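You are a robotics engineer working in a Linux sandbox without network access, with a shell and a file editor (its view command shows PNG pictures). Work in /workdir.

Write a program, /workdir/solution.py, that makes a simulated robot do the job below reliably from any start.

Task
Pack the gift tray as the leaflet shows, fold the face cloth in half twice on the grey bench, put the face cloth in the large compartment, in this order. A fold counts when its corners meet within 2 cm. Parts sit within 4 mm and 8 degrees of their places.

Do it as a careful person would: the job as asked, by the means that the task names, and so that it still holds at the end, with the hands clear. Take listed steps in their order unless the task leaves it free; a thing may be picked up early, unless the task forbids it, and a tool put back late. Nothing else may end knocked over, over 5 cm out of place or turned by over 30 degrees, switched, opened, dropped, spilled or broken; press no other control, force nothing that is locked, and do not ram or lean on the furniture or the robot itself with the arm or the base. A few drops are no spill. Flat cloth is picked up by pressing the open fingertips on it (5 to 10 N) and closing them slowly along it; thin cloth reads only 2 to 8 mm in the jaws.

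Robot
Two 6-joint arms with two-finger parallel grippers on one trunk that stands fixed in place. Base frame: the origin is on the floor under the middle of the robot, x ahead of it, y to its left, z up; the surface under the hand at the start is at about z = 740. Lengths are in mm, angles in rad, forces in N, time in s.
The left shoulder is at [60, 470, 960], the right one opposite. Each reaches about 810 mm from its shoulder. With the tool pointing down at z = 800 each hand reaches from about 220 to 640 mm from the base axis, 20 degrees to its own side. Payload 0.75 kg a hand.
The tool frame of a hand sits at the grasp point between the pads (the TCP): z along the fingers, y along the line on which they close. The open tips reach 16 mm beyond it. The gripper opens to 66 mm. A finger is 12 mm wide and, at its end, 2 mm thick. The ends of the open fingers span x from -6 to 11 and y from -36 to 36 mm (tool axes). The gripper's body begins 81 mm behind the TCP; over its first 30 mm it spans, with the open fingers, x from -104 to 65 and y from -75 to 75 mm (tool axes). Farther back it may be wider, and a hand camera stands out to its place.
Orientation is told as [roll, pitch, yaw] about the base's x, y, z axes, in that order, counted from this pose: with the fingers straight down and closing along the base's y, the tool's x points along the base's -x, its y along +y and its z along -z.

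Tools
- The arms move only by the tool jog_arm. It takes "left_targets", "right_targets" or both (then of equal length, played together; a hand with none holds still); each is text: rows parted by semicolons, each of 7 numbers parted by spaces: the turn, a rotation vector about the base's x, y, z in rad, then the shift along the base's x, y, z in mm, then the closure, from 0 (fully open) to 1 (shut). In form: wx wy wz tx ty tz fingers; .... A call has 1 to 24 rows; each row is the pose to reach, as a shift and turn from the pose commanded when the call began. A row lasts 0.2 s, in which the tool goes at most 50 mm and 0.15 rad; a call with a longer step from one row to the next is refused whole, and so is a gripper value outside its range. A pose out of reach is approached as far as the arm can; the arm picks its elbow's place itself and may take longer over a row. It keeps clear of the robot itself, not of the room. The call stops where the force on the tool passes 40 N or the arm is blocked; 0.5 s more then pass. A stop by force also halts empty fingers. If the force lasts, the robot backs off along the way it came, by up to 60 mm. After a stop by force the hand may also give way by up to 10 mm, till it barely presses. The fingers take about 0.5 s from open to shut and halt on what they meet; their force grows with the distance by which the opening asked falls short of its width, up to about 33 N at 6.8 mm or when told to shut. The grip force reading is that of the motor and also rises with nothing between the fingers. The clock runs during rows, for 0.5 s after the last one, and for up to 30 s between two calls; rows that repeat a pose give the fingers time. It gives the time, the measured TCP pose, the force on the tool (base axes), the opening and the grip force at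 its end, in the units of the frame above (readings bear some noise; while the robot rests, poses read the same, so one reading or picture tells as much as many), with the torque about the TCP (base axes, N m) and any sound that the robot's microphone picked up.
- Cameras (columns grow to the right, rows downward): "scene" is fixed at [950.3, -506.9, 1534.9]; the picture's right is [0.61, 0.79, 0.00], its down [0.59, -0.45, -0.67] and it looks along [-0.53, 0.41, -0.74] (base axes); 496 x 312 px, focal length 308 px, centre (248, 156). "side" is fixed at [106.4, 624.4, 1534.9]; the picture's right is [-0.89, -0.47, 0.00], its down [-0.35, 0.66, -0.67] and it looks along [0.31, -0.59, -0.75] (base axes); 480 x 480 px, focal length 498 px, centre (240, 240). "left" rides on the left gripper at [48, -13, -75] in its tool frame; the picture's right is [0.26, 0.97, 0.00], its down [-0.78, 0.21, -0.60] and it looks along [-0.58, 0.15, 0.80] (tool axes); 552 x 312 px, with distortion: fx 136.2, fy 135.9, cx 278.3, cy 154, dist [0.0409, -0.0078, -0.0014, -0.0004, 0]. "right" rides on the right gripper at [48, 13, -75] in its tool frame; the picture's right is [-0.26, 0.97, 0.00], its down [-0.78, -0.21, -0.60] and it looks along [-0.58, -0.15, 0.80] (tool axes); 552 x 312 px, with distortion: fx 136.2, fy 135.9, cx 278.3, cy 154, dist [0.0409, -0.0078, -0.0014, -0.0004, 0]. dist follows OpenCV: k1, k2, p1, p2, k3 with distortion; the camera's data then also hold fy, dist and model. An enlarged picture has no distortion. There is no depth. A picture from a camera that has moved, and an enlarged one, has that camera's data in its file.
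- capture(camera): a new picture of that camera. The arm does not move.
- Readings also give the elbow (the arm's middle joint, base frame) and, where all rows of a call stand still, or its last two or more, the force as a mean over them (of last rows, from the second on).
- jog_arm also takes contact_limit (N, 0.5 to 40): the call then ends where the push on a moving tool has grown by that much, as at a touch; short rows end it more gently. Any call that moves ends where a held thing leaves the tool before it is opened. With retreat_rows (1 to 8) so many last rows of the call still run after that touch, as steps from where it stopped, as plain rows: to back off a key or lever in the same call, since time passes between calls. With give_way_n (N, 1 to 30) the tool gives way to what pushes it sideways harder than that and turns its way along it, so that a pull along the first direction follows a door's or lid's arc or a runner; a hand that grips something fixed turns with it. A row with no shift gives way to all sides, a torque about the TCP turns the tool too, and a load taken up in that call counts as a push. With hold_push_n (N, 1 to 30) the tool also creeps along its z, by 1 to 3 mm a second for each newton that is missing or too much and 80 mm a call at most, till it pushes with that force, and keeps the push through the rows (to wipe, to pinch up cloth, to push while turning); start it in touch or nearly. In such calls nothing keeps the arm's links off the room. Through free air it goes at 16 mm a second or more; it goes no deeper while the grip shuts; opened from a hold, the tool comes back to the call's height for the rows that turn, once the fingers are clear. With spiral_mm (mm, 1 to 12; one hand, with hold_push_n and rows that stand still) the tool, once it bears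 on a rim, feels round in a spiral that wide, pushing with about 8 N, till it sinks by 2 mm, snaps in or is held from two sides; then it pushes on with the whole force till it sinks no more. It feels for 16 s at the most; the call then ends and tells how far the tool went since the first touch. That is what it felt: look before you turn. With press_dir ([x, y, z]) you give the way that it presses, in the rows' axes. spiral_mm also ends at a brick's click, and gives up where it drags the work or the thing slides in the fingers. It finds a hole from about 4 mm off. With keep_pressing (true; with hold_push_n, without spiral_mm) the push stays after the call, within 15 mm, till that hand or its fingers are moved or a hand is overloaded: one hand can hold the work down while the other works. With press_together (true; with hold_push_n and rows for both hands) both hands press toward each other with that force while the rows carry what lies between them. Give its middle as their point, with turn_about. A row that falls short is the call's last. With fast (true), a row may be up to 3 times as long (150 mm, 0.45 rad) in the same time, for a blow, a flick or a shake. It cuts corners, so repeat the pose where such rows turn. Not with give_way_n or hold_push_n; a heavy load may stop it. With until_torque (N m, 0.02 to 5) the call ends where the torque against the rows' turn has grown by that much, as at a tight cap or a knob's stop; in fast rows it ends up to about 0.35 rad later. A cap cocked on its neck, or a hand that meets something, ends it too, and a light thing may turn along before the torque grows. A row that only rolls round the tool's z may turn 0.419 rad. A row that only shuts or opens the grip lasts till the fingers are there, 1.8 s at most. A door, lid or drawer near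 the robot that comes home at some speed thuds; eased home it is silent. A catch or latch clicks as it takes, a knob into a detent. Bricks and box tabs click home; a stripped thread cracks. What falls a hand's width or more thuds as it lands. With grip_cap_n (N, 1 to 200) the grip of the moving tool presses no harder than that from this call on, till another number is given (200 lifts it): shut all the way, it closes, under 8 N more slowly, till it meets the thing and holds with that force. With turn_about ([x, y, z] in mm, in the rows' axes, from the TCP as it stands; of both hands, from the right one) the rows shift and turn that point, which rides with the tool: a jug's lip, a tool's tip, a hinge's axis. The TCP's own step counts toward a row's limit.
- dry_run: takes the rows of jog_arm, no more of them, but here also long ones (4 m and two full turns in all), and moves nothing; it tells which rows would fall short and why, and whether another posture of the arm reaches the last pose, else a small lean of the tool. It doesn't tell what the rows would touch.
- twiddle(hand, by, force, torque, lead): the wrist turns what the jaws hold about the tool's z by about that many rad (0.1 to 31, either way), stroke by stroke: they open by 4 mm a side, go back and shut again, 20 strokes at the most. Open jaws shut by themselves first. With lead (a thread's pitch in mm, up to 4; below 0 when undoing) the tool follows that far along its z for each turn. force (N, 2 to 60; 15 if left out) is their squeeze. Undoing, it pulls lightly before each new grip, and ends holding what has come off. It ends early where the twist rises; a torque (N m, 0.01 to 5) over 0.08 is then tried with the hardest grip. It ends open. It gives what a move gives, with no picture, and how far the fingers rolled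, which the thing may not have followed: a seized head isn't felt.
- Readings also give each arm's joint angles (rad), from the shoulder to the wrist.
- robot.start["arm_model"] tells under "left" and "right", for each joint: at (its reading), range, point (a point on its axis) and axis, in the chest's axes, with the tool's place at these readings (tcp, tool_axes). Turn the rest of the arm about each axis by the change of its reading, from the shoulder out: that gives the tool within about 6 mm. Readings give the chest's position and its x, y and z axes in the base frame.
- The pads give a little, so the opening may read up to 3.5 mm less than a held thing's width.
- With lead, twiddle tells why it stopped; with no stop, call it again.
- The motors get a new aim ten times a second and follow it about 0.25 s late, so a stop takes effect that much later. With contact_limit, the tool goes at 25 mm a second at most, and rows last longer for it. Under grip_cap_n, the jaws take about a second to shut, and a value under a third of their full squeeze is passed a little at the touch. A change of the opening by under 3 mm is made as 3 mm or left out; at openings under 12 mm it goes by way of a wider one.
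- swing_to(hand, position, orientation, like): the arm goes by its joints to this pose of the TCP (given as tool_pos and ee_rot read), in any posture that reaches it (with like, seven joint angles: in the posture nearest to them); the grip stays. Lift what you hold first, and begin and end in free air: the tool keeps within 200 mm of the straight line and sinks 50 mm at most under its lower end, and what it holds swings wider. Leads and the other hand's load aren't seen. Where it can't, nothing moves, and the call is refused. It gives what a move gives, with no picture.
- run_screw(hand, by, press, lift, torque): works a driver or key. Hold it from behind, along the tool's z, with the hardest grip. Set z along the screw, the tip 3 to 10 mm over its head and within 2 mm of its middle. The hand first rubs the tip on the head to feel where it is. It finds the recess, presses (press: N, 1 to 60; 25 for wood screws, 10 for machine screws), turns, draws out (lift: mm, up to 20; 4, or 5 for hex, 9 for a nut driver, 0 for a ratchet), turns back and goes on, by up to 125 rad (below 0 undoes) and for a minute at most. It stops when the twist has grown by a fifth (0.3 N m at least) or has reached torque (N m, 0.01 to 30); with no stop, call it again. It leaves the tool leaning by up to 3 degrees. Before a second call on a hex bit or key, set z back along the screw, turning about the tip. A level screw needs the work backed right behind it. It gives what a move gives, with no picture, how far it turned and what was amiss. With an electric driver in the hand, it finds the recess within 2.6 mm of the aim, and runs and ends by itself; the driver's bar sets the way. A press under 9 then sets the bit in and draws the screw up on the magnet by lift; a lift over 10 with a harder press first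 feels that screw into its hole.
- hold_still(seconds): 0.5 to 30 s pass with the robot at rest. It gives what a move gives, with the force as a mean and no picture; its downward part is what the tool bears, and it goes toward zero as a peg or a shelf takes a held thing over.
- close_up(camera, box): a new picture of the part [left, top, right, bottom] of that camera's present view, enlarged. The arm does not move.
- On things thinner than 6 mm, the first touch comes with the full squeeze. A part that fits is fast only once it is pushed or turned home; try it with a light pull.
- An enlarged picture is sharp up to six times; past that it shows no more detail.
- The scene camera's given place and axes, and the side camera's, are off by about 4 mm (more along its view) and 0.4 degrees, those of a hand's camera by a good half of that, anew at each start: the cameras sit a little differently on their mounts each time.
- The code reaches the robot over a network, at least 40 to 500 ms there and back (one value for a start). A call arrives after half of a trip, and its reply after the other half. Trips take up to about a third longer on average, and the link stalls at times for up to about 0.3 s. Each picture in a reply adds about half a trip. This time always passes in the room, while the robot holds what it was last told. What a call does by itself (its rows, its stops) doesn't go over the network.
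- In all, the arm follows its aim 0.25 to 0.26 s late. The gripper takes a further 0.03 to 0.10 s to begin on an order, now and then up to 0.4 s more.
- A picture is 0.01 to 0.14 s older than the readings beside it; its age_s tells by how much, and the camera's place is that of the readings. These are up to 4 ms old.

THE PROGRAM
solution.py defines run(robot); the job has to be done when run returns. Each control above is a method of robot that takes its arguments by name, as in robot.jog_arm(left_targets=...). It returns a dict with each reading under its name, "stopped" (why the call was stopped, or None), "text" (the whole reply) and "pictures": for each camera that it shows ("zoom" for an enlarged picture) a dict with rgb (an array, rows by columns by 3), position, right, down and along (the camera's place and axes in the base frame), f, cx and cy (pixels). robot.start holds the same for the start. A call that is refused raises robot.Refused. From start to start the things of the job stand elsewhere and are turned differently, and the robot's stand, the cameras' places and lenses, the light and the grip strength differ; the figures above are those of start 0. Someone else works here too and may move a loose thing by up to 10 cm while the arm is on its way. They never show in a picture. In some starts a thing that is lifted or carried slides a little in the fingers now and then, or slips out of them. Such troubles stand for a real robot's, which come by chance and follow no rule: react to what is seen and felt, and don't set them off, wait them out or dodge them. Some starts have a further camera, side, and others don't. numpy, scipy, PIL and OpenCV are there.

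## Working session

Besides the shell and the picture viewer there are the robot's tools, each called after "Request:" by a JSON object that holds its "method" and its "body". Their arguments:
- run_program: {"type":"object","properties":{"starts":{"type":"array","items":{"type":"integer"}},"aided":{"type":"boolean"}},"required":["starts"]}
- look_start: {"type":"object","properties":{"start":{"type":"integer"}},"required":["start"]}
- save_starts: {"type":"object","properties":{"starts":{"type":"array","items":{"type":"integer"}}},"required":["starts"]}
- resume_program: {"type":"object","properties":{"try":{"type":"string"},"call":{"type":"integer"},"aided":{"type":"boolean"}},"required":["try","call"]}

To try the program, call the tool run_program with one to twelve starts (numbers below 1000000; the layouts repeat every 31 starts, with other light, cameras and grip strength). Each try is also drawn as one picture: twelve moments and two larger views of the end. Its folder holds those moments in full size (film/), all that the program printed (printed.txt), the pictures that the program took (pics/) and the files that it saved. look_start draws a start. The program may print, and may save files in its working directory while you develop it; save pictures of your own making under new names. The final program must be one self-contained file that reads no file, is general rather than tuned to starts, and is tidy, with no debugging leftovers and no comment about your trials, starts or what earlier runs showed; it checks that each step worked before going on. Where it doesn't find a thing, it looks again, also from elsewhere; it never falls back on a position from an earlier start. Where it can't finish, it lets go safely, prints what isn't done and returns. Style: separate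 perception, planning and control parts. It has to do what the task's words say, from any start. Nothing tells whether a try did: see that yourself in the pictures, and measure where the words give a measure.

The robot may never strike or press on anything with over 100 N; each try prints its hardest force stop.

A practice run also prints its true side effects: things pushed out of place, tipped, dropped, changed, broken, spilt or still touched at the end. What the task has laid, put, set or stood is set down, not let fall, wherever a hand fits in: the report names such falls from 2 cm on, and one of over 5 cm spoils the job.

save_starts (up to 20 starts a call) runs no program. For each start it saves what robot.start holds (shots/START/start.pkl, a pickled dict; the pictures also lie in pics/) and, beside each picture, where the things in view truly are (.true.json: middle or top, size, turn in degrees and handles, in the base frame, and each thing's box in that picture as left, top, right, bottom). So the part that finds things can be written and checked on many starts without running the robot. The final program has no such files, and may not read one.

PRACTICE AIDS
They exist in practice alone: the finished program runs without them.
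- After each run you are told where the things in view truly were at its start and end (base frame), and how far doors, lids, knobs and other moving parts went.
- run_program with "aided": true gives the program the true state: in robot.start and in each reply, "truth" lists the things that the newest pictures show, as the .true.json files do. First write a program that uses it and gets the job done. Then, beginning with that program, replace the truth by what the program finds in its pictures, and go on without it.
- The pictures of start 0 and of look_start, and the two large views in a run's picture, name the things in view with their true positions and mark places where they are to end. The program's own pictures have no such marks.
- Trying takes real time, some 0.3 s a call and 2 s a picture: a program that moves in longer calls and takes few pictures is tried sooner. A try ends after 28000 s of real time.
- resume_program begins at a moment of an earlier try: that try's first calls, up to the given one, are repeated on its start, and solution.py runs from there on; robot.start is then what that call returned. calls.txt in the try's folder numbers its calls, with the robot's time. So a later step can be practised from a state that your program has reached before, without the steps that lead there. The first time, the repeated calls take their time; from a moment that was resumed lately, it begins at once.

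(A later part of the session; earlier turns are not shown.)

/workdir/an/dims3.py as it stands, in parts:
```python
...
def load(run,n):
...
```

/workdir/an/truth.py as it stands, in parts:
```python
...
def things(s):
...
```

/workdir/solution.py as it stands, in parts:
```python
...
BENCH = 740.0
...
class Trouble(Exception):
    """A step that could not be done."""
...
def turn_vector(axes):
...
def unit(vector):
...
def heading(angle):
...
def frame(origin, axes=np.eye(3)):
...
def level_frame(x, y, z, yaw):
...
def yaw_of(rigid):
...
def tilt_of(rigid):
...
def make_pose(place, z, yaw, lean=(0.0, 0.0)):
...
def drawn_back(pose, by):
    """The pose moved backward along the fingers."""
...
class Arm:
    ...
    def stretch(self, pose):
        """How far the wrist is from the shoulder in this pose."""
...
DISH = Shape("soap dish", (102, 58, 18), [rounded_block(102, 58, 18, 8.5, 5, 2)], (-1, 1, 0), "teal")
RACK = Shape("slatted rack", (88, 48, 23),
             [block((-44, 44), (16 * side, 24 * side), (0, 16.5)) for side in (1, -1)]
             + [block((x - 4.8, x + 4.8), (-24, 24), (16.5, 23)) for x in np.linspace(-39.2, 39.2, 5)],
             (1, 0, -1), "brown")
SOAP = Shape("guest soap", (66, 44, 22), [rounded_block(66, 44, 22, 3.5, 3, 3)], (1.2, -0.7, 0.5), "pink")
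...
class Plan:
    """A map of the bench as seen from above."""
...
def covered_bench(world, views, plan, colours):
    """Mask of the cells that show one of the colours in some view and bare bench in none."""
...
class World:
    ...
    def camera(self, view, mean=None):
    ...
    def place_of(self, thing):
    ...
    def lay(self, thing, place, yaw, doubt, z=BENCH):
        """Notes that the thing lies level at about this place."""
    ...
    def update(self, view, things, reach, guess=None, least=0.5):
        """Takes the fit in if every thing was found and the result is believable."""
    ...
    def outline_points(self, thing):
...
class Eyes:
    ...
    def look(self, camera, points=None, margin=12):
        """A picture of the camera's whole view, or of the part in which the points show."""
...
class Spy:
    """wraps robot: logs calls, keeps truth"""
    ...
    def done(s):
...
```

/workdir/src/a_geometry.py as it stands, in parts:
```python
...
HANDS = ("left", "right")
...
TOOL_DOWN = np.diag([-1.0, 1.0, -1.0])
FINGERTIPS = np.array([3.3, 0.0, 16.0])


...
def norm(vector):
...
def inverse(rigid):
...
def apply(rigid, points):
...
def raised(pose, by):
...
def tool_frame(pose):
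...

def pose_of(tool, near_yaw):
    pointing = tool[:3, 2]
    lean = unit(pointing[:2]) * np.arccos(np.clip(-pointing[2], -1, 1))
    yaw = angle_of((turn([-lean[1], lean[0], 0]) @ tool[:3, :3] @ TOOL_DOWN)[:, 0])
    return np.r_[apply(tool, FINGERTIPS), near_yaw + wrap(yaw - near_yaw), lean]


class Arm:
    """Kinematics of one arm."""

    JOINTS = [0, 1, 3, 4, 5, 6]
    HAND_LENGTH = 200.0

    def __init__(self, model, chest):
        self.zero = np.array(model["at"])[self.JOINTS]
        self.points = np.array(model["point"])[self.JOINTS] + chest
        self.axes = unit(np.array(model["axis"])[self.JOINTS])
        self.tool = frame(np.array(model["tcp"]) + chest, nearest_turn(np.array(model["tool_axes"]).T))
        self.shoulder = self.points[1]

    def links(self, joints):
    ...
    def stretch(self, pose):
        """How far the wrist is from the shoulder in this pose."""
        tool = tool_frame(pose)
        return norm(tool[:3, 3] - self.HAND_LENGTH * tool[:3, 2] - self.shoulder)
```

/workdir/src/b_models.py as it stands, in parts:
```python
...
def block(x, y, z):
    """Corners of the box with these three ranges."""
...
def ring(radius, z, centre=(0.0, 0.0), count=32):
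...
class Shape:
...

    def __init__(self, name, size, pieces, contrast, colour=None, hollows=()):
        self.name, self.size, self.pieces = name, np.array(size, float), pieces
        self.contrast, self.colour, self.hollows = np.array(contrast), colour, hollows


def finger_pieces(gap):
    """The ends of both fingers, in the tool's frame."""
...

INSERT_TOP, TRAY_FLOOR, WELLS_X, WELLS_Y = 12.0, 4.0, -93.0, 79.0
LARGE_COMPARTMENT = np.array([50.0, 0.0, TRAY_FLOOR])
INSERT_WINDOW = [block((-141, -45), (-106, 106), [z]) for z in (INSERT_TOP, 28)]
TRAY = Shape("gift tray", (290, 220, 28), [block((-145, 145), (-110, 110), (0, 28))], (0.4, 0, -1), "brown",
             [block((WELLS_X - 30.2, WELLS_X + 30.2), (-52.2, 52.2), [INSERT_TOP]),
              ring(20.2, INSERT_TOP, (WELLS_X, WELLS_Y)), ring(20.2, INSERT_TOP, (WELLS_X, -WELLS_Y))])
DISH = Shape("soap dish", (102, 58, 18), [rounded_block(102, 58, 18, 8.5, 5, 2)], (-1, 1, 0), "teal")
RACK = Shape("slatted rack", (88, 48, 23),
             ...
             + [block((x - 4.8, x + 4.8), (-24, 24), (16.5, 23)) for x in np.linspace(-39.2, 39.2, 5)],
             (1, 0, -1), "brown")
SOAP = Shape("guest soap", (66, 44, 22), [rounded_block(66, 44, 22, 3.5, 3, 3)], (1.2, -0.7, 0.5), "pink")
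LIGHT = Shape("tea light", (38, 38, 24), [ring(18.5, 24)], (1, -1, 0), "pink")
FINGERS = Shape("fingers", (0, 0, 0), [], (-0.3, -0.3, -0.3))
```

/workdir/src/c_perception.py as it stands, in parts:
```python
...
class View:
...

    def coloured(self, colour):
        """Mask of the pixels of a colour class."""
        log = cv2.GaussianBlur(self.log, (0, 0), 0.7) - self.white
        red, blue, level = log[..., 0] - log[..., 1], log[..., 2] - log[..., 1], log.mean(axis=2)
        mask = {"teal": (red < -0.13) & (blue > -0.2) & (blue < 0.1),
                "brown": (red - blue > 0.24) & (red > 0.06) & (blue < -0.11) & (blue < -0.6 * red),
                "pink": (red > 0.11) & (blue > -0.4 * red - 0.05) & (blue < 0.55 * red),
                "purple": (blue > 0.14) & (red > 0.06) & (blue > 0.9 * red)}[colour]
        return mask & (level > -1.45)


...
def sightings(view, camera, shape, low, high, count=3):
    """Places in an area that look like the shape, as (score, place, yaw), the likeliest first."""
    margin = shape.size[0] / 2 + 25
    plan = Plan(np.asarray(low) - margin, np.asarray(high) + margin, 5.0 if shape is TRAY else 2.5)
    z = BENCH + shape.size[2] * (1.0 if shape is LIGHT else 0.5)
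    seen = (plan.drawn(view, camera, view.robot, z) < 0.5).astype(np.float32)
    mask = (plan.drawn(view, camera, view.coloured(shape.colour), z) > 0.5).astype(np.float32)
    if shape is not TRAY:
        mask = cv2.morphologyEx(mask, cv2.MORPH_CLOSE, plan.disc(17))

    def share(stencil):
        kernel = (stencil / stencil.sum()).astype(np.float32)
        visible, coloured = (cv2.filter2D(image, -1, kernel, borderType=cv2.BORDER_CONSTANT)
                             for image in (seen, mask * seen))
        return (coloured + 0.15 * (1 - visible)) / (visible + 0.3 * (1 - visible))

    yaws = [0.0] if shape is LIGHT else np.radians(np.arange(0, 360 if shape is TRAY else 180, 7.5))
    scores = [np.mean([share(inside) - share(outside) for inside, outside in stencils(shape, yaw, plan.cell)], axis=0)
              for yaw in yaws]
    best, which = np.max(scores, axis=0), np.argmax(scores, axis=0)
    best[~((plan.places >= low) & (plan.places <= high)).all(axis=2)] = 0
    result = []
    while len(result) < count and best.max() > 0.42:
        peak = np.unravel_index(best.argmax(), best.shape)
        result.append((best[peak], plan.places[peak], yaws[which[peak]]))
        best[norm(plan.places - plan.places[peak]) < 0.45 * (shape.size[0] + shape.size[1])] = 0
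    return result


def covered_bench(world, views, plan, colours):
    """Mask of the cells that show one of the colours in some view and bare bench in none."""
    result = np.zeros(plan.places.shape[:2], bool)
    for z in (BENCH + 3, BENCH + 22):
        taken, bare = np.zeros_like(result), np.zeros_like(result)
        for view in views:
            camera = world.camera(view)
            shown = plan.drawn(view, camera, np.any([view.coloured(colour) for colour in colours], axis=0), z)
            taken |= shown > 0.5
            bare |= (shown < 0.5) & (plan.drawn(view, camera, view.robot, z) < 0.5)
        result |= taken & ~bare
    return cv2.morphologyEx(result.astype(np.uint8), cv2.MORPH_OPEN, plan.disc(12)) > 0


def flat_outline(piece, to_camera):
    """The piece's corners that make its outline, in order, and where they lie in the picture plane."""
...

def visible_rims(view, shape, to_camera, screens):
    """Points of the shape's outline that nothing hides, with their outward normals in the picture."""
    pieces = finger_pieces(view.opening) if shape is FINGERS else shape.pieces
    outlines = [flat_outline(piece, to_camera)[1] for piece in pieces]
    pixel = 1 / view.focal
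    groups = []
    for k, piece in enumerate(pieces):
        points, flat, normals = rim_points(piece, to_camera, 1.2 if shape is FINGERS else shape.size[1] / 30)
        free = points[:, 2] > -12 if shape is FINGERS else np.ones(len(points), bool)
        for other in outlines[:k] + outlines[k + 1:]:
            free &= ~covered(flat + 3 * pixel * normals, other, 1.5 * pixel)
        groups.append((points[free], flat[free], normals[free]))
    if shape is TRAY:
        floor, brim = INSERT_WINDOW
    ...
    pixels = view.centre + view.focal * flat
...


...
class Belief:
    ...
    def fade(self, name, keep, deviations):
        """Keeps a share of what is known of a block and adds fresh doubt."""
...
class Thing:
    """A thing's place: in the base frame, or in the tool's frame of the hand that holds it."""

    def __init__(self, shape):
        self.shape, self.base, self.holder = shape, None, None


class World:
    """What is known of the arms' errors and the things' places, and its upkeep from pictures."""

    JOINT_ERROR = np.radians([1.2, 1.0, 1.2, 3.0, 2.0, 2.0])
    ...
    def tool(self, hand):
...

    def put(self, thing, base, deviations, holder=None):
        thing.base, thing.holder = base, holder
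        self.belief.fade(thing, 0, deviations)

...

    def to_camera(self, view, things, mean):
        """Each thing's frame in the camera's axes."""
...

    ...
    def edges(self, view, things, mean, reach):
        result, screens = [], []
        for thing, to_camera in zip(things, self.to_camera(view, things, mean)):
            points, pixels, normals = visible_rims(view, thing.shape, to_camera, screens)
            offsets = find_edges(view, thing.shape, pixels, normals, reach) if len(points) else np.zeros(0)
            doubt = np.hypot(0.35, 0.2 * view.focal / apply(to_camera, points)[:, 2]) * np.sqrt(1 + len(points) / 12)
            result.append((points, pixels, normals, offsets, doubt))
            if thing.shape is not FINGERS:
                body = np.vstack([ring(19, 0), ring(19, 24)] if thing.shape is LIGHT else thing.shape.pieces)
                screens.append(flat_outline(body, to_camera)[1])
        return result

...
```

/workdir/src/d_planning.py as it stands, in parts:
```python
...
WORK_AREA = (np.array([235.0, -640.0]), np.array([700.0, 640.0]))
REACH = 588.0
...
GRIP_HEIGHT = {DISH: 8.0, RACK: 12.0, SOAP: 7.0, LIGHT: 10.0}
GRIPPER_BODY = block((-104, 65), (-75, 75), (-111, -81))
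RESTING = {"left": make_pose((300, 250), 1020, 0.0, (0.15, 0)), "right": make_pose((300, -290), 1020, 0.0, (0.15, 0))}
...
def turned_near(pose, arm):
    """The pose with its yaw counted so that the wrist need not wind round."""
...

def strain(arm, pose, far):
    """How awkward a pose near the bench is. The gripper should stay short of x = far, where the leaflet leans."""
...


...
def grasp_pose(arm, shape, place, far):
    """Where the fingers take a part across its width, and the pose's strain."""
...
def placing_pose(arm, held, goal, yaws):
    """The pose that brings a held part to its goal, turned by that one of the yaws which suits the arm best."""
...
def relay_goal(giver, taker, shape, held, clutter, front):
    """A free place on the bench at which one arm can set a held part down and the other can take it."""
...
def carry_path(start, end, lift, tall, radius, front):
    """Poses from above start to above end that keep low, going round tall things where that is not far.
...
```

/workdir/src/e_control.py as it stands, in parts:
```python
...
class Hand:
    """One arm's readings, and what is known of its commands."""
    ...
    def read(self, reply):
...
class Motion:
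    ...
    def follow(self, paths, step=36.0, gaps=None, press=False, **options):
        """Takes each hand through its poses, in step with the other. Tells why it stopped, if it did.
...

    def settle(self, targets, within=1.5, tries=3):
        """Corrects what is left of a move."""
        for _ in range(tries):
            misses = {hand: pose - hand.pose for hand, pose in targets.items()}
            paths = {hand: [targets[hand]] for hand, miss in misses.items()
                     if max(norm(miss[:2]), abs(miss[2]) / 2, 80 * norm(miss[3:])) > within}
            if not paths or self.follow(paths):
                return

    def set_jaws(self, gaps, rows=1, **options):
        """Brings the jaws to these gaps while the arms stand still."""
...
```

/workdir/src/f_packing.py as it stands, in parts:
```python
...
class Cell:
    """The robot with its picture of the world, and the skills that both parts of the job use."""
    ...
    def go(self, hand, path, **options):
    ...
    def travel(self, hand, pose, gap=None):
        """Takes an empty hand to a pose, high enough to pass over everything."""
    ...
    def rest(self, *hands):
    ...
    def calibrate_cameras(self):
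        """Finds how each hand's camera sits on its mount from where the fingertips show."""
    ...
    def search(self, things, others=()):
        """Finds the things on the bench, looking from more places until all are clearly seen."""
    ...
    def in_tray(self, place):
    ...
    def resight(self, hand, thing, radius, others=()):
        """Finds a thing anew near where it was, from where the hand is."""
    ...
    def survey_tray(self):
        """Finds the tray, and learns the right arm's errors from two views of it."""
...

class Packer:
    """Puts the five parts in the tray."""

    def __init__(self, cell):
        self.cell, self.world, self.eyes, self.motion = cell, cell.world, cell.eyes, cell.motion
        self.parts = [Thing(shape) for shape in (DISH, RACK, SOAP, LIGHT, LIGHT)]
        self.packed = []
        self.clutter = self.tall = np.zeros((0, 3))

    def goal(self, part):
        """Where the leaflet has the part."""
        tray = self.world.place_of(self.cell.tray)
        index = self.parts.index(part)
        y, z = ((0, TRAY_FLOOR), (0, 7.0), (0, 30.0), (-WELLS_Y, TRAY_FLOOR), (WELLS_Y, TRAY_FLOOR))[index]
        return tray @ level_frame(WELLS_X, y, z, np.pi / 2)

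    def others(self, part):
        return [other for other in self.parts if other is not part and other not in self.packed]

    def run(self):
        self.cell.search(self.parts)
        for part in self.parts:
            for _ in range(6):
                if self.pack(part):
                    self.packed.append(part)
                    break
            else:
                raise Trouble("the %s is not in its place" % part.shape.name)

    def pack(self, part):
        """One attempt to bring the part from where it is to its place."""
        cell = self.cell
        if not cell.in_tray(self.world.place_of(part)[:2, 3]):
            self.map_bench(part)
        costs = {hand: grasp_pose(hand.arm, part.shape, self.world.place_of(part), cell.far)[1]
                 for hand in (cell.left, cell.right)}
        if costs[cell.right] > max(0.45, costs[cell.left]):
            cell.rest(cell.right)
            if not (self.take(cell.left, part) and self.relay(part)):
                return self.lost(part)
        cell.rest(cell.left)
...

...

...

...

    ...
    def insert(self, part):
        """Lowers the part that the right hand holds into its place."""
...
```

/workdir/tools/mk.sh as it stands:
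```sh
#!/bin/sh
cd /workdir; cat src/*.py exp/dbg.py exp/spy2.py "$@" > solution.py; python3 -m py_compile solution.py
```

```bash
cd /workdir && cat exp/c2.py exp/c5.py exp/c1.py; cat an/fric5.py | head -60
```

```text
def run(robot):
    x=X(robot,'010_start15'); m,L,R,cell=x.m,x.L,x.R,x.cell
    try:
        C=x.cor('start'); y0=20
        for h,dz in((L,14),(R,20)): h.pressing=frame([0,0,-dz])@h.command()
        def both(x,z,half,lean=.3,lx=0): return {L:[make_pose([x,y0+half],z,D(45),[lx,-lean])],R:[make_pose([x,y0-half],z,D(-45),[lx,lean])]}
        m.follow(both(420,900,110),step=25); x.cor('up')
        m.follow(both(430,1070,122,lx=.2),step=25); m.wait(1); x.cor('hang'); x.shot('hang',(430,20,930),cams=['side']); x.eye(L,'Lh')
        m.follow(both(430,1070,132,lx=.2),step=25); x.cor('wider'); x.shot('wide',(430,20,930),cams=['side'])
        m.follow(both(470,1040,130,lx=.2),step=20); x.cor('low')
        m.follow(both(420,990,130,lx=.2),step=15); x.cor('lay'); 
        m.follow(both(330,930,130,lx=.2),step=15); x.cor('lay'); 
        m.follow(both(260,860,130,lx=.2),step=15); C=x.cor('lay'); x.shot('lay',(380,20,800),cams=['side']); x.eye(L,'Llay'); x.eye(R,'Rlay')
        xe=(C[0,0]+C[1,0])/2-20
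        m.follow(both(xe-110,865,130,lx=.1),step=15); x.cor('over'); 
        m.follow(both(xe-40,815,130),step=15); x.cor('over'); x.shot('over',(380,20,800),cams=['side']);x.eye(L,'Lover')
        m.follow(both(xe,757,130),step=10); x.cor('down'); x.shot('down',(380,20,760),cams=['side'])
        m.set_jaws({L:30,R:30},rows=5); x.cor('open')
        m.follow({h:[raised(h.pose,80)] for h in (L,R)},step=15); x.cor('free'); cell.rest(L,R); x.shot('end',(380,20,760),cams=['side']); x.eye(L,'Lend'); x.cor('end')
    except Exception:
        import traceback; traceback.print_exc(file=sys.stdout)
    x.b.done()
@guarded
def run(x,m,L,R,cell):
    C=x.cor('start')
    A=(C[0,:2]+C[3,:2])/2; B=(C[1,:2]+C[2,:2])/2; u=unit(A-B); n=np.array([-u[1],u[0]]); yaw=angle_of(u)-np.pi/2
    P=A+40*n-8*u
    x.pinch(L,make_pose(P,0,yaw,-0.12*u),gap=40,depth=4); S=L.pose
    m.follow({L:[make_pose(S[:2]-12*u,BENCH+60,yaw)]},step=12); C=x.cor('lift')
    B=(C[1,:2]+C[2,:2])/2; E=B+40*n+38*u; M=(S[:2]+E)/2
    def at(P,z): return reachable(L,make_pose(P,BENCH+z,yaw),-u)
    m.follow({L:[at(M+55*u,100),at(M,112),at(E+45*u,90)]},step=15); x.cor('top'); x.shot('top',(*M,780),150,cams=['side'])
    m.follow({L:[at(E+12*u,55),at(E,26)]},step=10); x.cor('down'); x.shot('down',(*M,780),150,cams=['side'])
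    m.set_jaws({L:30},rows=5); x.cor('open')
    m.follow({L:[raised(L.pose,60)]},step=12); x.cor('free'); cell.rest(L); x.shot('end',(*M,760),150,cams=['side']); C=x.cor('end')
    M=(*M,760)
    P=C[:,:2].mean(axis=0)+32*n+10*u
    x.pinch(R,make_pose(P,0,yaw,0.3*u),gap=46,depth=0,hover=40); x.shot('pinch',M,130,cams=['side'])
    p=R.pose; q=p.copy(); q[1]+=30; q[2]=BENCH+90; r=p.copy(); r[1]+=40; r[2]=BENCH+175
    m.follow({R:[q,r]},step=15); x.cor('hang'); x.shot('hang',(350,-60,850),170,cams=['side'])
    m.follow({R:[make_pose((500,-280),BENCH+175,0,(0,.3))]},step=25); x.cor('above')
    m.follow({R:[make_pose((500,-285),BENCH+125,0,(0,.3)),make_pose((500,-345),BENCH+85,0,(0,.3)),make_pose((500,-395),BENCH+14,0,(0,.3))]},step=12); x.cor('laid'); x.shot('laid',(480,-350,760),150,cams=['side'])
    m.set_jaws({R:45},rows=6); x.cor('open')
    m.follow({R:[drawn_back(R.pose,70)]},step=12); x.cor('free'); cell.rest(R); x.shot('end',(480,-350,760),150,cams=['side']); x.cor('end')
def run(robot):
    x=X(robot,'010_start15'); m,L,R,cell=x.m,x.L,x.R,x.cell
    try:
        C=x.cor('start'); x.eye(L,'L0'); x.eye(R,'R0')
        a=angle_of(C[3]-C[2]); d2=a+D(45); d3=a+np.pi-D(45)
        # drag by the heap
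        mid=(C[2,:2]+C[3,:2])/2; n=heading(a+np.pi/2); P=mid+75*n
        p=turned_near(make_pose(P,BENCH+12,a-np.pi/2+np.pi/2-np.pi/2),L.arm); p=best_pose(L.arm,P,BENCH+12,[a-np.pi/2,a+np.pi/2],900)[0]; print(p)
        cell.travel(L,raised(p,70),66); x.eye(L,'Lheap'); m.follow({L:[p]},step=15); x.cor('heap'); m.set_jaws({L:0},rows=3); m.set_jaws({L:0}); x.cor('heap')
        q=raised(p,6); q[:2]+=np.array([440,15])-mid; q[3]+=D(70)-a
        m.follow({L:[q]},step=12); x.cor('dragged'); m.set_jaws({L:60},rows=3); m.follow({L:[raised(L.pose,90)]},step=20); C=x.cor('free'); cell.rest(L); x.shot('dragged'); x.eye(L,'L1')
        a=angle_of(C[3]-C[2]); d2=a+D(45); d3=a+np.pi-D(45)
        x.pinch(R,make_pose(C[2,:2]+28*heading(d2),0,wrap(d2-np.pi)))
        p=R.pose; p[2]=765; p[4:]=0.5*heading(a); m.follow({R:[p]}); C=x.cor('leanR')
        x.pinch(L,make_pose(C[3,:2]+28*heading(d3),0,wrap(d3-np.pi)))
        x.shot('pinched')
    except Exception:
        import traceback; traceback.print_exc(file=sys.stdout)
    x.b.done()
import sys; sys.path.insert(0,'an')
from fit2 import *
def ik(arm,p,R,q):
    q=q.copy()
    for _ in range(4):
        t,Rq,pts,axs=arm.fk(q); Jm=np.r_[np.cross(axs,t-pts).T,axs.T*200]; e=np.r_[p-t,200*rv(R@Rq.T)]
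        q+=np.linalg.solve(Jm.T@Jm+np.eye(6)*1,Jm.T@e)
    return q
for d,h in [('runs/008_start15','right'),('runs/005_start15','right'),('runs/005_start37','right')]:
  for use_dq in (0,1):
    st0=pickle.load(open(d+'/start.pkl','rb')); log=pickle.load(open(d+'/log.pkl','rb'))
    arm=Arm(st0['arm_model'][h],np.array(st0['chest position']))
    def run(y):
        dq=y[:6]*use_dq
        p,R=arm.fk(np.array(st0[h+'_joint angles'])[J]+dq+y[6:12])[:2]; E=[];T=[]
        for n,name,k,r in log[:22]:
            if name!='jog_arm' or h+'_targets' not in k: continue
            row=np.array(k[h+'_targets'].split(';')[-1].split(),float); p=p+row[3:6]; R=ex(row[:3])@R
            q=np.array(r[h+'_joint angles'])[J]+dq; qc=ik(arm,p,R,q)
            t,Rq,pts,axs=arm.fk(q-dq)
            tau=np.cross(axs,t-pts)@np.array(r[h+'_wrist_force'])/1000+axs@np.array(r[h+'_wrist_torque'])
            E.append((qc-q)*1000);T.append(tau)
        return np.array(E),np.array(T)
    def res(y):
        E,T=run(y); r=E-E.mean(0)+(T-T.mean(0))*y[12:18]
        return np.r_[(r/[2,8,3,3,4,3]).ravel(),y[:6]/.06,y[6:12]/.05,y[12:]/50,(E.mean(0)-y[6:12]*1000)/10]
    s=least_squares(res,np.zeros(18),x_scale='jac'); y=s.x
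    print(d,h,'dq',np.degrees(y[:6]),'e0',y[6:12]*1000,y[12:],s.cost)
    if '008' in d and not use_dq: print(np.c_[run(y)[0].round(),run(y)[1]])
```

```bash
cd /workdir && python3 - <<'E'
import sys; sys.path.insert(0,'an')
from lib import *
s=pickle.load(open('shots/3/start.pkl','rb'))
for h in HANDS:
    m=s['arm_model'][h]; print(h,np.array(m['range']).T, m['at'])
    a=Arm(m,np.array(s['chest position']))
    print(apply(inverse(a.tool),a.points[3:]), a.axes[3:]@a.tool[:3,:3])
E
python3 an/truth.py; cat runs/010_start15/printed.txt | head -20; ls runs/010_start15 | grep -v jpg
```

```text
left [[-3.05 -1.82  0.    0.03 -3.05 -1.83 -3.05]
 [ 3.05  1.22  0.    3.11  3.05  2.2   3.05]] [0.45675, 0.08255, 0.0, 1.45805, 0.00017, 1.61356, 0.45448]
[[  89.66   43.93 -195.62]
 [  -0.06   -0.02 -199.82]
 [   0.02    0.01  -95.01]] [[ 0.9   0.44  0.04]
 [-0.44  0.9   0.  ]
 [-0.    0.   -1.  ]]
right [[-3.05 -1.82  0.    0.03 -3.05 -1.83 -3.05]
 [ 3.05  1.22  0.    3.11  3.05  2.2   3.05]] [0.95592, 0.53145, 0.0, 0.96203, 0.0007, 1.66155, 0.9519]
[[  57.62  -81.14 -190.82]
 [  -0.09    0.08 -199.82]
 [   0.02   -0.01  -95.01]] [[-0.58  0.81 -0.09]
 [ 0.81  0.58 -0.  ]
 [ 0.    0.    1.  ]]
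0 tray [ 477 -352] c2 [ 407 -193  743] c3 [554 -18 744] dR(c2) 444 dL(c3) 694 dR(c3) 669 dir23 49 5 [(383, 130)]
1 tray [ 427 -452] c2 [ 477 -294  743] c3 [597 -98 745] dR(c2) 452 dL(c3) 781 dR(c3) 653 dir23 58 5 [(349, 65)]
2 tray [ 427 -352] c2 [ 433 -209  743] c3 [532  -2 744] dR(c2) 455 dL(c3) 667 dR(c3) 664 dir23 64 5 []
3 tray [ 427 -252] c2 [ 442 -121  743] c3 [564  77 745] dR(c2) 517 dL(c3) 639 dR(c3) 743 dir23 58 5 []
4 tray [ 427 -352] c2 [ 375 -193  743] c3 [519 -22 744] dR(c2) 419 dL(c3) 672 dR(c3) 641 dir23 49 5 [(379, 128)]
5 tray [ 427 -352] c2 [ 415 -223  743] c3 [520 -17 744] dR(c2) 432 dL(c3) 669 dR(c3) 645 dir23 62 5 [(408, 93), (544, 110), (293, 75)]
6 tray [ 477 -352] c2 [ 407 -186  743] c3 [539  -3 743] dR(c2) 448 dL(c3) 673 dR(c3) 668 dir23 54 5 []
7 tray [ 427 -302] c2 [ 464 -109  743] c3 [519 110 745] dR(c2) 541 dL(c3) 583 dR(c3) 739 dir23 75 5 []
8 tray [ 427 -402] c2 [ 407 -265  743] c3 [523 -68 744] dR(c2) 403 dL(c3) 709 dR(c3) 613 dir23 59 5 [(316, -28), (535, 95), (402, 27)]
9 tray [ 477 -352] c2 [ 496 -185  743] c3 [597   5 744] dR(c2) 520 dL(c3) 710 dR(c3) 716 dir23 62 5 [(407, 22), (448, 138)]
10 tray [ 427 -352] c2 [ 463 -201  743] c3 [512  20 744] dR(c2) 484 dL(c3) 637 dR(c3) 666 dir23 77 5 [(321, 80)]
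11 tray [ 477 -352] c2 [ 584 -185  743] c3 [647  34 745] dR(c2) 596 dL(c3) 731 dR(c3) 773 dir23 73 5 []
12 tray [ 477 -452] c2 [ 516 -254  743] c3 [605 -50 746] dR(c2) 504 dL(c3) 753 dR(c3) 688 dir23 66 5 [(387, 22), (395, 113), (575, 26)]
13 tray [ 427 -402] c2 [ 396 -271  743] c3 [487 -63 745] dR(c2) 390 dL(c3) 682 dR(c3) 589 dir23 66 5 [(338, -3)]
14 tray [ 477 -302] c2 [ 613 -132  743] c3 [651  85 744] dR(c2) 648 dL(c3) 705 dR(c3) 810 dir23 80 5 [(422, 76)]
15 tray [ 427 -352] c2 [ 452 -169  743] c3 [499  48 745] dR(c2) 494 dL(c3) 608 dR(c3) 679 dir23 77 5 []
16 tray [ 427 -352] c2 [ 518 -198  743] c3 [595  15 744] dR(c2) 532 dL(c3) 702 dR(c3) 722 dir23 70 5 [(515, 110), (318, 69)]
17 tray [ 477 -352] c2 [ 549 -155  743] c3 [570  74 743] dR(c2) 581 dL(c3) 645 dR(c3) 745 dir23 84 5 [(379, 116)]
18 tray [ 427 -402] c2 [ 353 -234  743] c3 [523 -68 743] dR(c2) 376 dL(c3) 709 dR(c3) 613 dir23 44 5 [(323, 127)]
19 tray [ 427 -402] c2 [ 481 -269  743] c3 [602 -74 745] dR(c2) 466 dL(c3) 767 dR(c3) 671 dir23 58 5 [(316, 34), (489, 91), (367, 130)]
20 tray [ 427 -402] c2 [ 394 -218  743] c3 [488 -10 745] dR(c2) 418 dL(c3) 643 dR(c3) 628 dir23 65 5 [(438, 120)]
21 tray [ 427 -302] c2 [407 -98 743] c3 [548  76 745] dR(c2) 508 dL(c3) 627 dR(c3) 732 dir23 50 5 [(290, 114)]
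22 tray [ 427 -402] c2 [ 413 -221  743] c3 [528 -25 744] dR(c2) 431 dL(c3) 681 dR(c3) 645 dir23 59 5 [(315, 94)]
23 tray [ 427 -452] c2 [ 502 -277  743] c3 [593 -59 744] dR(c2) 482 dL(c3) 750 dR(c3) 673 dir23 67 5 [(409, 30), (368, -106)]
24 tray [ 427 -352] c2 [ 516 -197  743] c3 [531  23 744] dR(c2) 531 dL(c3) 649 dR(c3) 681 dir23 86 5 [(511, 99), (307, 91)]
25 tray [ 427 -252] c2 [370 -66 743] c3 [507 110 744] dR(c2) 509 dL(c3) 573 dR(c3) 732 dir23 52 5 []
26 tray [ 427 -352] c2 [ 515 -203  743] c3 [636  -7 743] dR(c2) 527 dL(c3) 747 dR(c3) 739 dir23 58 5 []
27 tray [ 477 -402] c2 [ 570 -224  743] c3 [649 -17 744] dR(c2) 566 dL(c3) 764 dR(c3) 743 dir23 69 5 [(413, 120)]
28 tray [ 477 -352] c2 [ 437 -174  743] c3 [555  20 744] dR(c2) 479 dL(c3) 668 dR(c3) 696 dir23 58 5 []
29 tray [ 427 -402] c2 [ 487 -253  743] c3 [569 -44 746] dR(c2) 478 dL(c3) 723 dR(c3) 663 dir23 68 5 [(501, 71)]
30 tray [ 477 -352] c2 [ 516 -162  743] c3 [630  30 744] dR(c2) 550 dL(c3) 720 dR(c3) 758 dir23 59 5 [(325, 74), (513, 113)]
calls.txt
film
film.png
fits.pkl
log.pkl
out.txt
pics
printed.txt
solution.py
start.pkl
```

```bash
cd /workdir && python3 - <<'E'
import re
def sub(f,a,b,n=1):
    s=open(f).read(); assert s.count(a)>=1,(f,a); 
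    if n==1: assert s.count(a)==1,(f,a,s.count(a))
    open(f,'w').write(s.replace(a,b))
f='src/a_geometry.py'
sub(f,'''def pose_of(tool, near_yaw):''','''def wrist_of(pose):
    return apply(tool_frame(pose), WRIST)


def swung(pose, goal):
    """The pose with the goal's place and yaw that is reached from the given one by the wrist alone."""
    result = np.r_[goal[:2], pose[2], goal[3], pose[4:]]
    for _ in range(6):
        miss = wrist_of(result) - wrist_of(pose)
        result += np.r_[0, 0, -miss[2], 0, miss[:2] / norm(FINGERTIPS - WRIST)]
    return result


def pose_of(tool, near_yaw):''')
sub(f,'FINGERTIPS = np.array([3.3, 0.0, 16.0])','FINGERTIPS = np.array([3.3, 0.0, 16.0])\nWRIST = np.array([0.0, 0.0, -200.0])')
sub(f,'    HAND_LENGTH = 200.0\n','')
sub(f,'''        tool = tool_frame(pose)
        return norm(tool[:3, 3] - self.HAND_LENGTH * tool[:3, 2] - self.shoulder)''','''        return norm(wrist_of(pose) - self.shoulder)''')
f='src/b_models.py'
sub(f,'''    def __init__(self, name, size, pieces, contrast, colour=None, hollows=()):
        self.name, self.size, self.pieces = name, np.array(size, float), pieces
        self.contrast, self.colour, self.hollows = np.array(contrast), colour, hollows
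''','''    def __init__(self, name, size, pieces, contrast, colours=(), hollows=()):
        self.name, self.size, self.pieces = name, np.array(size, float), pieces
        self.contrast, self.colours, self.hollows = np.array(contrast), colours, hollows

    @property
    def body(self):
        """Points whose hull is what the shape hides."""
        points = np.vstack(self.pieces)
        return np.vstack([points, points * [1, 1, 0]]) if self is LIGHT else points
''')
sub(f,'INSERT_TOP, TRAY_FLOOR, WELLS_X, WELLS_Y = 12.0, 4.0, -93.0, 79.0','INSERT_TOP, TRAY_FLOOR, WELLS_X, WELLS_Y = 11.4, 4.0, -93.2, 79.5')
sub(f,'block((-141, -45), (-106, 106), [z])','block((-141.5, -44.5), (-107, 107), [z])')
sub(f,'''[block((-145, 145), (-110, 110), (0, 28))], (0.4, 0, -1), "brown",
             [block((WELLS_X - 30.2, WELLS_X + 30.2), (-52.2, 52.2), [INSERT_TOP]),
              ring(20.2, INSERT_TOP, (WELLS_X, WELLS_Y)), ring(20.2, INSERT_TOP, (WELLS_X, -WELLS_Y))])''','''[block((-145, 145), (-108.6, 108.6), (0, 28))], (0.4, 0, -1),
             ["brown", "teal", "pink"],
             [block((WELLS_X - 30.4, WELLS_X + 30.4), (-52.2, 52.2), [INSERT_TOP]),
              ring(20, INSERT_TOP, (WELLS_X, WELLS_Y)), ring(20, INSERT_TOP, (WELLS_X, -WELLS_Y))])''')
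sub(f,'(-1, 1, 0), "teal")','(-1, 1, 0), ["teal"])')
sub(f,'(1, 0, -1), "brown")','(1, 0, -1), ["brown"])')
sub(f,'0.5), "pink")','0.5), ["pink"])')
sub(f,'(1, -1, 0), "pink")','(1, -1, 0), ["pink"])')
f='src/c_perception.py'
sub(f,'''    def coloured(self, colour):
        """Mask of the pixels of a colour class."""''','''    def coloured(self, colours):
        """Mask of the pixels of some colour classes."""''')
sub(f,'''        mask = {"teal": (red < -0.13) & (blue > -0.2) & (blue < 0.1),
                "brown": (red - blue > 0.24) & (red > 0.06) & (blue < -0.11) & (blue < -0.6 * red),
                "pink": (red > 0.11) & (blue > -0.4 * red - 0.05) & (blue < 0.55 * red),
                "purple": (blue > 0.14) & (red > 0.06) & (blue > 0.9 * red)}[colour]
        return mask & (level > -1.45)''','''        masks = {"teal": (red < -0.13) & (blue > -0.2) & (blue < 0.1),
                 "brown": (red - blue > 0.24) & (red > 0.06) & (blue < -0.11) & (blue < -0.6 * red),
                 "pink": (red > 0.11) & (blue > -0.4 * red - 0.05) & (blue < 0.55 * red),
                 "purple": (blue > 0.14) & (red > 0.06) & (blue > 0.9 * red)}
        return np.any([masks[colour] for colour in colours], axis=0) & (level > -1.45)''')
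sub(f,'view.coloured(shape.colour), z)','view.coloured(shape.colours), z)')
sub(f,'np.any([view.coloured(colour) for colour in colours], axis=0), z)','view.coloured(colours), z)')
sub(f,'''def visible_rims(view, shape, to_camera, screens):
    """Points of the shape's outline that nothing hides, with their outward normals in the picture."""
''','''def visible_rims(view, thing, to_camera, screens):
    """Points of the thing's outline that nothing hides, with their outward normals in the picture."""
    shape = thing.shape
''')
sub(f,"free = points[:, 2] > -12 if shape is FINGERS else np.ones(len(points), bool)","free = points[:, 2] > (-12 if shape is FINGERS else thing.sunk - 0.1)")
sub(f,'''    """A thing's place: in the base frame, or in the tool's frame of the hand that holds it."""

    def __init__(self, shape):
        self.shape, self.base, self.holder = shape, None, None
''','''    """A thing's place: in the base frame, or in the tool's frame of the hand that holds it.

    sunk is how deep it sits in something else; contents gives the places, in its frame, of the things in it.
    """

    def __init__(self, shape):
        self.shape, self.base, self.holder = shape, None, None
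        self.sunk, self.contents = 0.0, {}
''')
sub(f,'''    def put(self, thing, base, deviations, holder=None):
        thing.base, thing.holder = base, holder
''','''    def put(self, thing, base, deviations, holder=None, sunk=0.0):
        thing.base, thing.holder, thing.sunk = base, holder, sunk
''')
sub(f,'''        result, screens = [], []
        for thing, to_camera in zip(things, self.to_camera(view, things, mean)):
            points, pixels, normals = visible_rims(view, thing.shape, to_camera, screens)
''','''        result, screens = [], []
        if view.camera in HANDS and things[0].shape is not FINGERS:
            to_camera = self.to_camera(view, [Thing(FINGERS)], mean)[0]
            screens = [flat_outline(piece, to_camera)[1] for piece in finger_pieces(view.opening)]
        for thing, to_camera in zip(things, self.to_camera(view, things, mean)):
            screens += [flat_outline(other.shape.body, to_camera @ place)[1] for other, place in thing.contents.items()]
            points, pixels, normals = visible_rims(view, thing, to_camera, screens)
''')
sub(f,'''                body = np.vstack([ring(19, 0), ring(19, 24)] if thing.shape is LIGHT else thing.shape.pieces)
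                screens.append(flat_outline(body, to_camera)[1])''','''                screens.append(flat_outline(thing.shape.body, to_camera)[1])''')
sub(f,'''    def to_camera(self, view, things, mean):''','''    def jostled(self, thing):
        """Notes that the thing may have been pushed a little."""
        self.belief.fade(thing, 1, [2.5, 2.5, 0, 0, 0, 0.012])

    def to_camera(self, view, things, mean):''')
f='src/e_control.py'
sub(f,'''    def settle(self, targets, within=1.5, tries=3):
        """Corrects what is left of a move."""
        for _ in range(tries):
            misses = {hand: pose - hand.pose for hand, pose in targets.items()}
            paths = {hand: [targets[hand]] for hand, miss in misses.items()
                     if max(norm(miss[:2]), abs(miss[2]) / 2, 80 * norm(miss[3:])) > within}
            if not paths or self.follow(paths):
                return
''','''    def settle(self, targets, within=1.5, tries=2):
        """Corrects a move's sideways miss; a small one with the wrist alone, which sticks least."""
        for _ in range(tries):
            paths = {}
            for hand, pose in targets.items():
                miss = pose - hand.pose
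                if max(norm(miss[:2]), 80 * abs(miss[3])) > within:
                    paths[hand] = [swung(hand.pose, pose) if norm(miss[:2]) < 7 else pose]
            if not paths or self.follow(paths):
                return

    def sink(self, hand, z, within=1.5, **options):
        """Lowers the hand to a height. Tells why it stopped, if it did."""
        pose = hand.pose
        stopped = self.follow({hand: [raised(pose, z - pose[2])]}, step=7, **options)
        if not stopped and within < hand.pose[2] - z < 5:
            stopped = self.follow({hand: [np.r_[pose[:2], hand.pose[2] + 0.65 * (z - hand.pose[2]), pose[3:]]]})
        return stopped
''')
E
sed -n 1,200p src/f_packing.py | grep -n colour
```

```text
81:        rivals = [self.world.place_of(other)[:2, 3] for other in others if other.shape.colour == thing.shape.colour]
```

```bash
cd /workdir && python3 - <<'E'
def sub(f,a,b,n=1):
    s=open(f).read(); assert s.count(a)==1,(f,a,s.count(a))
    open(f,'w').write(s.replace(a,b))
f='src/e_control.py'
sub(f,"if not stopped and within < hand.pose[2] - z < 5:","if not stopped and hand.pose[2] - z > within:")
f='src/f_packing.py'
s=open(f).read()
s=s.replace("other.shape.colour == thing.shape.colour","other.shape.colours == thing.shape.colours")
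i=s.index('class Packer:')
s=s[:i]+'''class Packer:
    """Puts the five parts in the tray."""

    def __init__(self, cell):
        self.cell, self.world, self.eyes, self.motion = cell, cell.world, cell.eyes, cell.motion
        self.parts = [Thing(shape) for shape in (DISH, RACK, SOAP, LIGHT, LIGHT)]
        self.packed = cell.tray.contents
        self.clutter = self.tall = np.zeros((0, 3))

    def goal(self, part):
        """Where the leaflet has the part. Stacked parts share out the play of the one beneath them."""
        index = self.parts.index(part)
        y, z = ((0, TRAY_FLOOR), (0, 7.0), (0, 30.0), (-WELLS_Y, TRAY_FLOOR), (WELLS_Y, TRAY_FLOOR))[index]
        place = np.array([WELLS_X, y])
        if part.shape in (RACK, SOAP):
            place = (place + self.packed[self.parts[index - 1]][:2, 3]) / 2
        return self.world.place_of(self.cell.tray) @ level_frame(*place, z, np.pi / 2)

    def others(self, part):
        return [other for other in self.parts if other is not part and other not in self.packed]

    def run(self):
        self.cell.search(self.parts)
        for part in self.parts:
            if not any(self.pack(part) for _ in range(7)):
                raise Trouble("the %s is not in its place" % part.shape.name)

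    def pack(self, part):
        """One attempt to bring the part from where it is to its place."""
        cell = self.cell
        if not cell.in_tray(self.world.place_of(part)[:2, 3]):
            self.map_bench(part)
        costs = {hand: grasp_pose(hand.arm, part.shape, self.world.place_of(part), cell.far)[1]
                 for hand in (cell.left, cell.right)}
        if costs[cell.right] > max(0.45, costs[cell.left]):
            cell.rest(cell.right)
            if not (self.take(cell.left, part) and self.relay(part)):
                return self.lost(cell.left, part)
        cell.rest(cell.left)
        if not (self.take(cell.right, part) and self.insert(part)):
            return self.lost(cell.right, part)
        return self.seated(part)

    def lost(self, hand, part):
        """Looks for a part that is not where it was thought to be."""
        print("LOST", part.shape.name, hand.pose, hand.opening)
        if self.holds(hand, part):
            self.motion.sink(hand, hand.pose[2] - self.world.place_of(part)[2, 3] + BENCH, contact_limit=8)
            self.let_go(hand, part)
        self.world.lay(part, self.world.place_of(part)[:2, 3], yaw_of(self.world.place_of(part)), 30)
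        self.motion.set_jaws({hand: Hand.WIDEST})
        self.cell.go(hand, [raised(hand.pose, 40)])
        self.cell.travel(hand, viewpoint(hand.arm, self.world.place_of(part)[:2, 3], 190))
        if not self.cell.resight(hand, part, 130, self.others(part)):
            self.cell.search([part], self.others(part))
        return False

    def map_bench(self, part):
        """Notes what lies between the arms, and what is too tall to carry things over."""
        self.cell.rest(self.cell.left, self.cell.right)
        views = [self.eyes.look(name) for name in HANDS]
        plan = Plan((WORK_AREA[0][0], -330), (640, 330), 6.0)
        cloth = plan.places[covered_bench(self.world, views, plan, ["purple"])]
        clutter = plan.places[covered_bench(self.world, views, plan, ["purple", "pink", "teal", "brown"])]
        own = self.world.place_of(part)[:2, 3]
        clutter = np.vstack([clutter[norm(clutter - own) > norm(part.shape.size[:2]) / 2 + 8], cloth])
        self.clutter = np.c_[clutter, np.full(len(clutter), BENCH)]
        self.tall = np.c_[cloth, np.full(len(cloth), BENCH + 58)][::3]

    def line_up(self, hand, target, measure, within):
        """Brings the hand to a pose that each new picture tells more exactly, coming from above."""
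        for attempt in range(7):
            pose = target()
            miss = pose - hand.pose
            print("  line", miss)
            far_off = norm(miss[:2]) > 6.5 or not -5 < miss[2] < 3.5 or norm(miss[4:]) > 0.06
            if attempt and not far_off and max(norm(miss[:2]), 80 * abs(miss[3])) < within * (1 + attempt / 5):
                break
            if norm(miss[:2]) > 45:
                self.cell.travel(hand, raised(pose, 45))
            if far_off and not self.cell.go(hand, [raised(pose, 16), pose], step=12):
                return False
            self.motion.settle({hand: pose}, within * 0.8)
            if not measure():
                return False
        return True

    def take(self, hand, part):
        """Grips the part, having looked at it from high and from close above."""
        shape, world = part.shape, self.world

        def grasp():
            pose, cost = grasp_pose(hand.arm, shape, world.place_of(part), self.cell.far)
            if np.isinf(cost):
                raise Trouble("the %s is out of reach" % shape.name)
            return pose

        def measure(reach=12, radius=60):
            view = self.eyes.look(hand.name, world.outline_points(part))
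            return world.update(view, [part], reach) or self.cell.resight(hand, part, radius, self.others(part))

        self.cell.travel(hand, drawn_back(grasp(), 115), Hand.WIDEST)
        if not (measure() if part.sunk else self.cell.resight(hand, part, 110, self.others(part))):
            return False
        if not self.line_up(hand, lambda: raised(grasp(), shape.size[2] - GRIP_HEIGHT[shape] + 14), measure, 1.6):
            return False
        pose = grasp()
        self.motion.set_jaws({hand: min(shape.size[1] + 18, Hand.WIDEST)})
        if self.motion.sink(hand, pose[2] + 0.5, 2.5):
            return False
        print("  down", hand.name, shape.name, pose - hand.pose)
        self.motion.settle({hand: pose}, 2.0, 1)
        self.motion.set_jaws({hand: 0.0})
        print("  shut", pose - hand.pose, hand.opening)
        self.note_held(hand, part)
        return self.holds(hand, part)

    def holds(self, hand, part):
        return part.holder == hand.name and abs(hand.opening - part.shape.size[1] + 1.5) < 5

    def note_held(self, hand, part):
        """Counts the part's place from the tool, whose jaws have centred it."""
        held = inverse(hand.tool) @ self.world.place_of(part)
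        across = np.array([0.0, 1.0, 0.0])
        upright = unit(held[:3, 2] * [1, 0, 1])
        held = frame(held[:3, 3] * [1, 0, 1], np.array([np.cross(across, upright), across, upright]).T)
        self.world.put(part, held, [3.0, 0.8, 3.0, 0.02, 0.06, 0.015], hand.name)

    def let_go(self, hand, part):
        place = self.world.place_of(part)
        self.motion.set_jaws({hand: min(part.shape.size[1] + 14, Hand.WIDEST)}, rows=3)
        self.world.lay(part, place[:2, 3], yaw_of(place), 3.0)
        self.cell.go(hand, [raised(hand.pose, 30), drawn_back(raised(hand.pose, 30), 40)], step=20)

    def held(self, hand, part):
        return inverse(hand.tool) @ self.world.place_of(part)

    def check_hold(self, hand, part, over_tray=False):
        """Measures how the part sits in the fingers, and where the hand is over the tray."""
        if not self.holds(hand, part):
            return False
        world, tray = self.world, self.cell.tray
        points = world.outline_points(part)
        if over_tray:
            points = np.vstack([points, points.mean(axis=0) + ring(85, -10)])
        view = self.eyes.look(hand.name, points)
        for doubt in (1.0, 5.0, 12.0):
            world.put(part, self.held(hand, part), [1.5 * doubt, 0.6, 1.2 * doubt, 0.015, 0.025 * doubt, 0.012], hand.name)
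            if world.update(view, [part], 5 + 2 * doubt):
                break
        else:
            print("  hold not seen")
            world.put(part, self.held(hand, part), [1.5, 0.6, 1.2, 0.015, 0.025, 0.012], hand.name)
        if over_tray and not world.update(view, [part, tray], 9, least=0.35):
            print("  tray not seen")
            here = hand.pose
            self.cell.go(hand, [raised(here, 45)], step=15)
            found = self.cell.resight(hand, tray, 120)
            print("  resight", found)
        return self.holds(hand, part)

    def carry(self, hand, part, end):
        """Lifts the part and carries it low to above the end pose."""
        start = hand.pose
        lift = start[2] - self.world.place_of(part)[2, 3]
        tray = self.world.place_of(self.cell.tray)
        stack = [apply(tray @ place, other.shape.body) for other, place in self.packed.items() if other.shape is SOAP]
        path = carry_path(start, end, lift, np.vstack([self.tall, *stack]), part.shape.size[0] / 2 + 12, self.cell.front)
        return self.cell.go(hand, path, step=30)

    def relay(self, part):
        """Sets the part that the left hand holds down where the right hand can take it."""
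        cell, hand = self.cell, self.cell.left
        if not (cell.go(hand, [raised(hand.pose, 20)], step=10) and self.check_hold(hand, part)):
            return False
        goal = relay_goal(hand.arm, cell.right.arm, part.shape, self.held(hand, part), self.clutter, cell.front)
        if not (self.carry(hand, part, placing_pose(hand.arm, self.held(hand, part), goal, (0, np.pi)))
                and self.check_hold(hand, part)):
            return False
        pose = placing_pose(hand.arm, self.held(hand, part), goal, (0, np.pi))
        if not cell.go(hand, [raised(pose, 14)], step=12) or self.motion.sink(hand, pose[2] - 1.5, 3.5):
            return False
        print("relay", goal[:3, 3], pose - hand.pose)
        self.let_go(hand, part)
        return cell.resight(hand, part, 40, self.others(part))

    def insert(self, part):
        """Lowers the part that the right hand holds into its place."""
        cell, hand = self.cell, self.cell.right
        depth = SEAT_DEPTH[part.shape]

        def target(above=0.0):
            return raised(placing_pose(hand.arm, self.held(hand, part), self.goal(part), (0, np.pi)), above)

        def measure():
            return self.check_hold(hand, part, over_tray=True)

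        if not (cell.go(hand, [raised(hand.pose, 20)], step=10) and self.check_hold(hand, part)
                and self.carry(hand, part, target()) and measure()):
            return False
        for attempt in range(3):
            if not self.line_up(hand, lambda: target(depth + 6), measure, 0.8):
                return False
            pose = target()
            self.motion.sink(hand, pose[2] + (0.5 if depth else -0.5))
            self.world.jostled(cell.tray)
            print("  in", pose - hand.pose)
            if hand.pose[2] - pose[2] < max(3.0, depth / 2):
                break
            if attempt == 2:
                self.motion.set_jaws({hand: 0.0}, rows=4, hold_push_n=8, spiral_mm=5)
                print("  spiral", pose - hand.pose)
            elif not (cell.go(hand, [target(depth + 20)], step=12) and measure()):
                return False
        self.motion.settle({hand: pose}, 1.2, 1)
        print("  end", pose - hand.pose)
        self.let_go(hand, part)
        return True

    def seated(self, part):
        """Whether the part is seen to sit in its place."""
        world, tray = self.world, self.cell.tray
        view = self.eyes.look("right", self.goal(part)[:3, 3] + ring(90, 0))
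        for doubt in (1.0, 3.0):
            world.put(part, self.goal(part), doubt * np.array([3, 3, 2, 0.04, 0.04, 0.06]), sunk=SEAT_DEPTH[part.shape] + 0.5)
            if world.update(view, [part, tray], 8 * doubt, least=0.35):
                off = inverse(self.goal(part)) @ world.place_of(part)
                print("seated", off[:3, 3], np.degrees(turn_vector(off[:3, :3])))
                if (norm(off[:2, 3]) < 2.8 and off[2, 3] < 4.5 and tilt_of(off) < 0.09
                        and (part.shape is LIGHT or abs(yaw_of(off)) < 0.1)):
                    self.packed[part] = inverse(world.place_of(tray)) @ world.place_of(part)
                    return True
                return False
        return self.lost(self.cell.right, part)
'''
open(f,'w').write(s)
f='src/d_planning.py'
sub(f,'GRIPPER_BODY =','SEAT_DEPTH = {DISH: 7.5, RACK: 15.0, SOAP: 0.0, LIGHT: 7.5}\nGRIPPER_BODY =')
sub(f,'def strain(arm, pose, far):','''def viewpoint(arm, place, distance, yaw=None):
    """The most upright pose in which a hand's camera has a place on the bench in clear view."""
    bearing = arm.bearing(place)
    for lean in np.arange(0, 1.0, 0.04):
        pose = drawn_back(make_pose(place, BENCH, bearing if yaw is None else yaw, lean * heading(bearing)), distance)
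        pose[:3] -= (36 - 0.1 * distance) * tool_frame(pose)[:3, 0]
        if arm.stretch(pose) <= REACH:
            break
    return turned_near(pose, arm)


def strain(arm, pose, far):''')
E
cat > exp/p2.py <<'E'
def run(robot):
    sys.stdout=open('out.txt','w')
    b=Spy(robot); pickle.dump(robot.start,open('start.pkl','wb'))
    try:
        cell=Cell(b); cell.calibrate_cameras(); cell.survey_tray(); w=cell.world
        try: Packer(cell).run()
        except Trouble as e: print('TROUBLE',e)
        cell.rest(cell.left,cell.right); print('PACKED at call',b.n)
        for h in HANDS: print(h,np.degrees(cell.world.part((h,'joints'))),cell.world.part((h,'mount'))[:3])
        def keep(v,name): pickle.dump((v.rgb.round().clip(0,255).astype(np.uint8),w.camera(v),v.focal,v.centre,v.truth),open('v%03d_%s.pkl'%(b.n,name),'wb')); return v
        views=[keep(cell.eyes.look(n),n+'_rest') for n in HANDS]
        plan=Plan((200,-450),(800,450),6.0); c=plan.places[covered_bench(w,views,plan,['purple'])].mean(axis=0); print('heap',c)
        for h in (cell.right,cell.left):
            cell.travel(h,viewpoint(h.arm,c,240),66); keep(cell.eyes.look(h.name,np.r_[c,BENCH]+ring(190,0)),h.name+'_near'); cell.rest(h)
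        print('END at call',b.n)
        pickle.dump((w.belief.mean,w.belief.spread,{(k if not isinstance(k,Thing) else k.shape.name):v for k,v in w.belief.blocks.items()},w.place_of(cell.tray)),open('belief.pkl','wb'))
        print('tray',w.place_of(cell.tray)[:3,3],yaw_of(w.place_of(cell.tray)))
    except Exception:
        import traceback; traceback.print_exc(file=sys.stdout)
    pickle.dump(FITS,open('fits.pkl','wb')); b.done()
E
tools/mk.sh exp/p2.py; grep -n "visible_rims" solution.py
```

```text
389:def visible_rims(view, thing, to_camera, screens):
573:            points, pixels, normals = visible_rims(view, thing, to_camera, screens)
```

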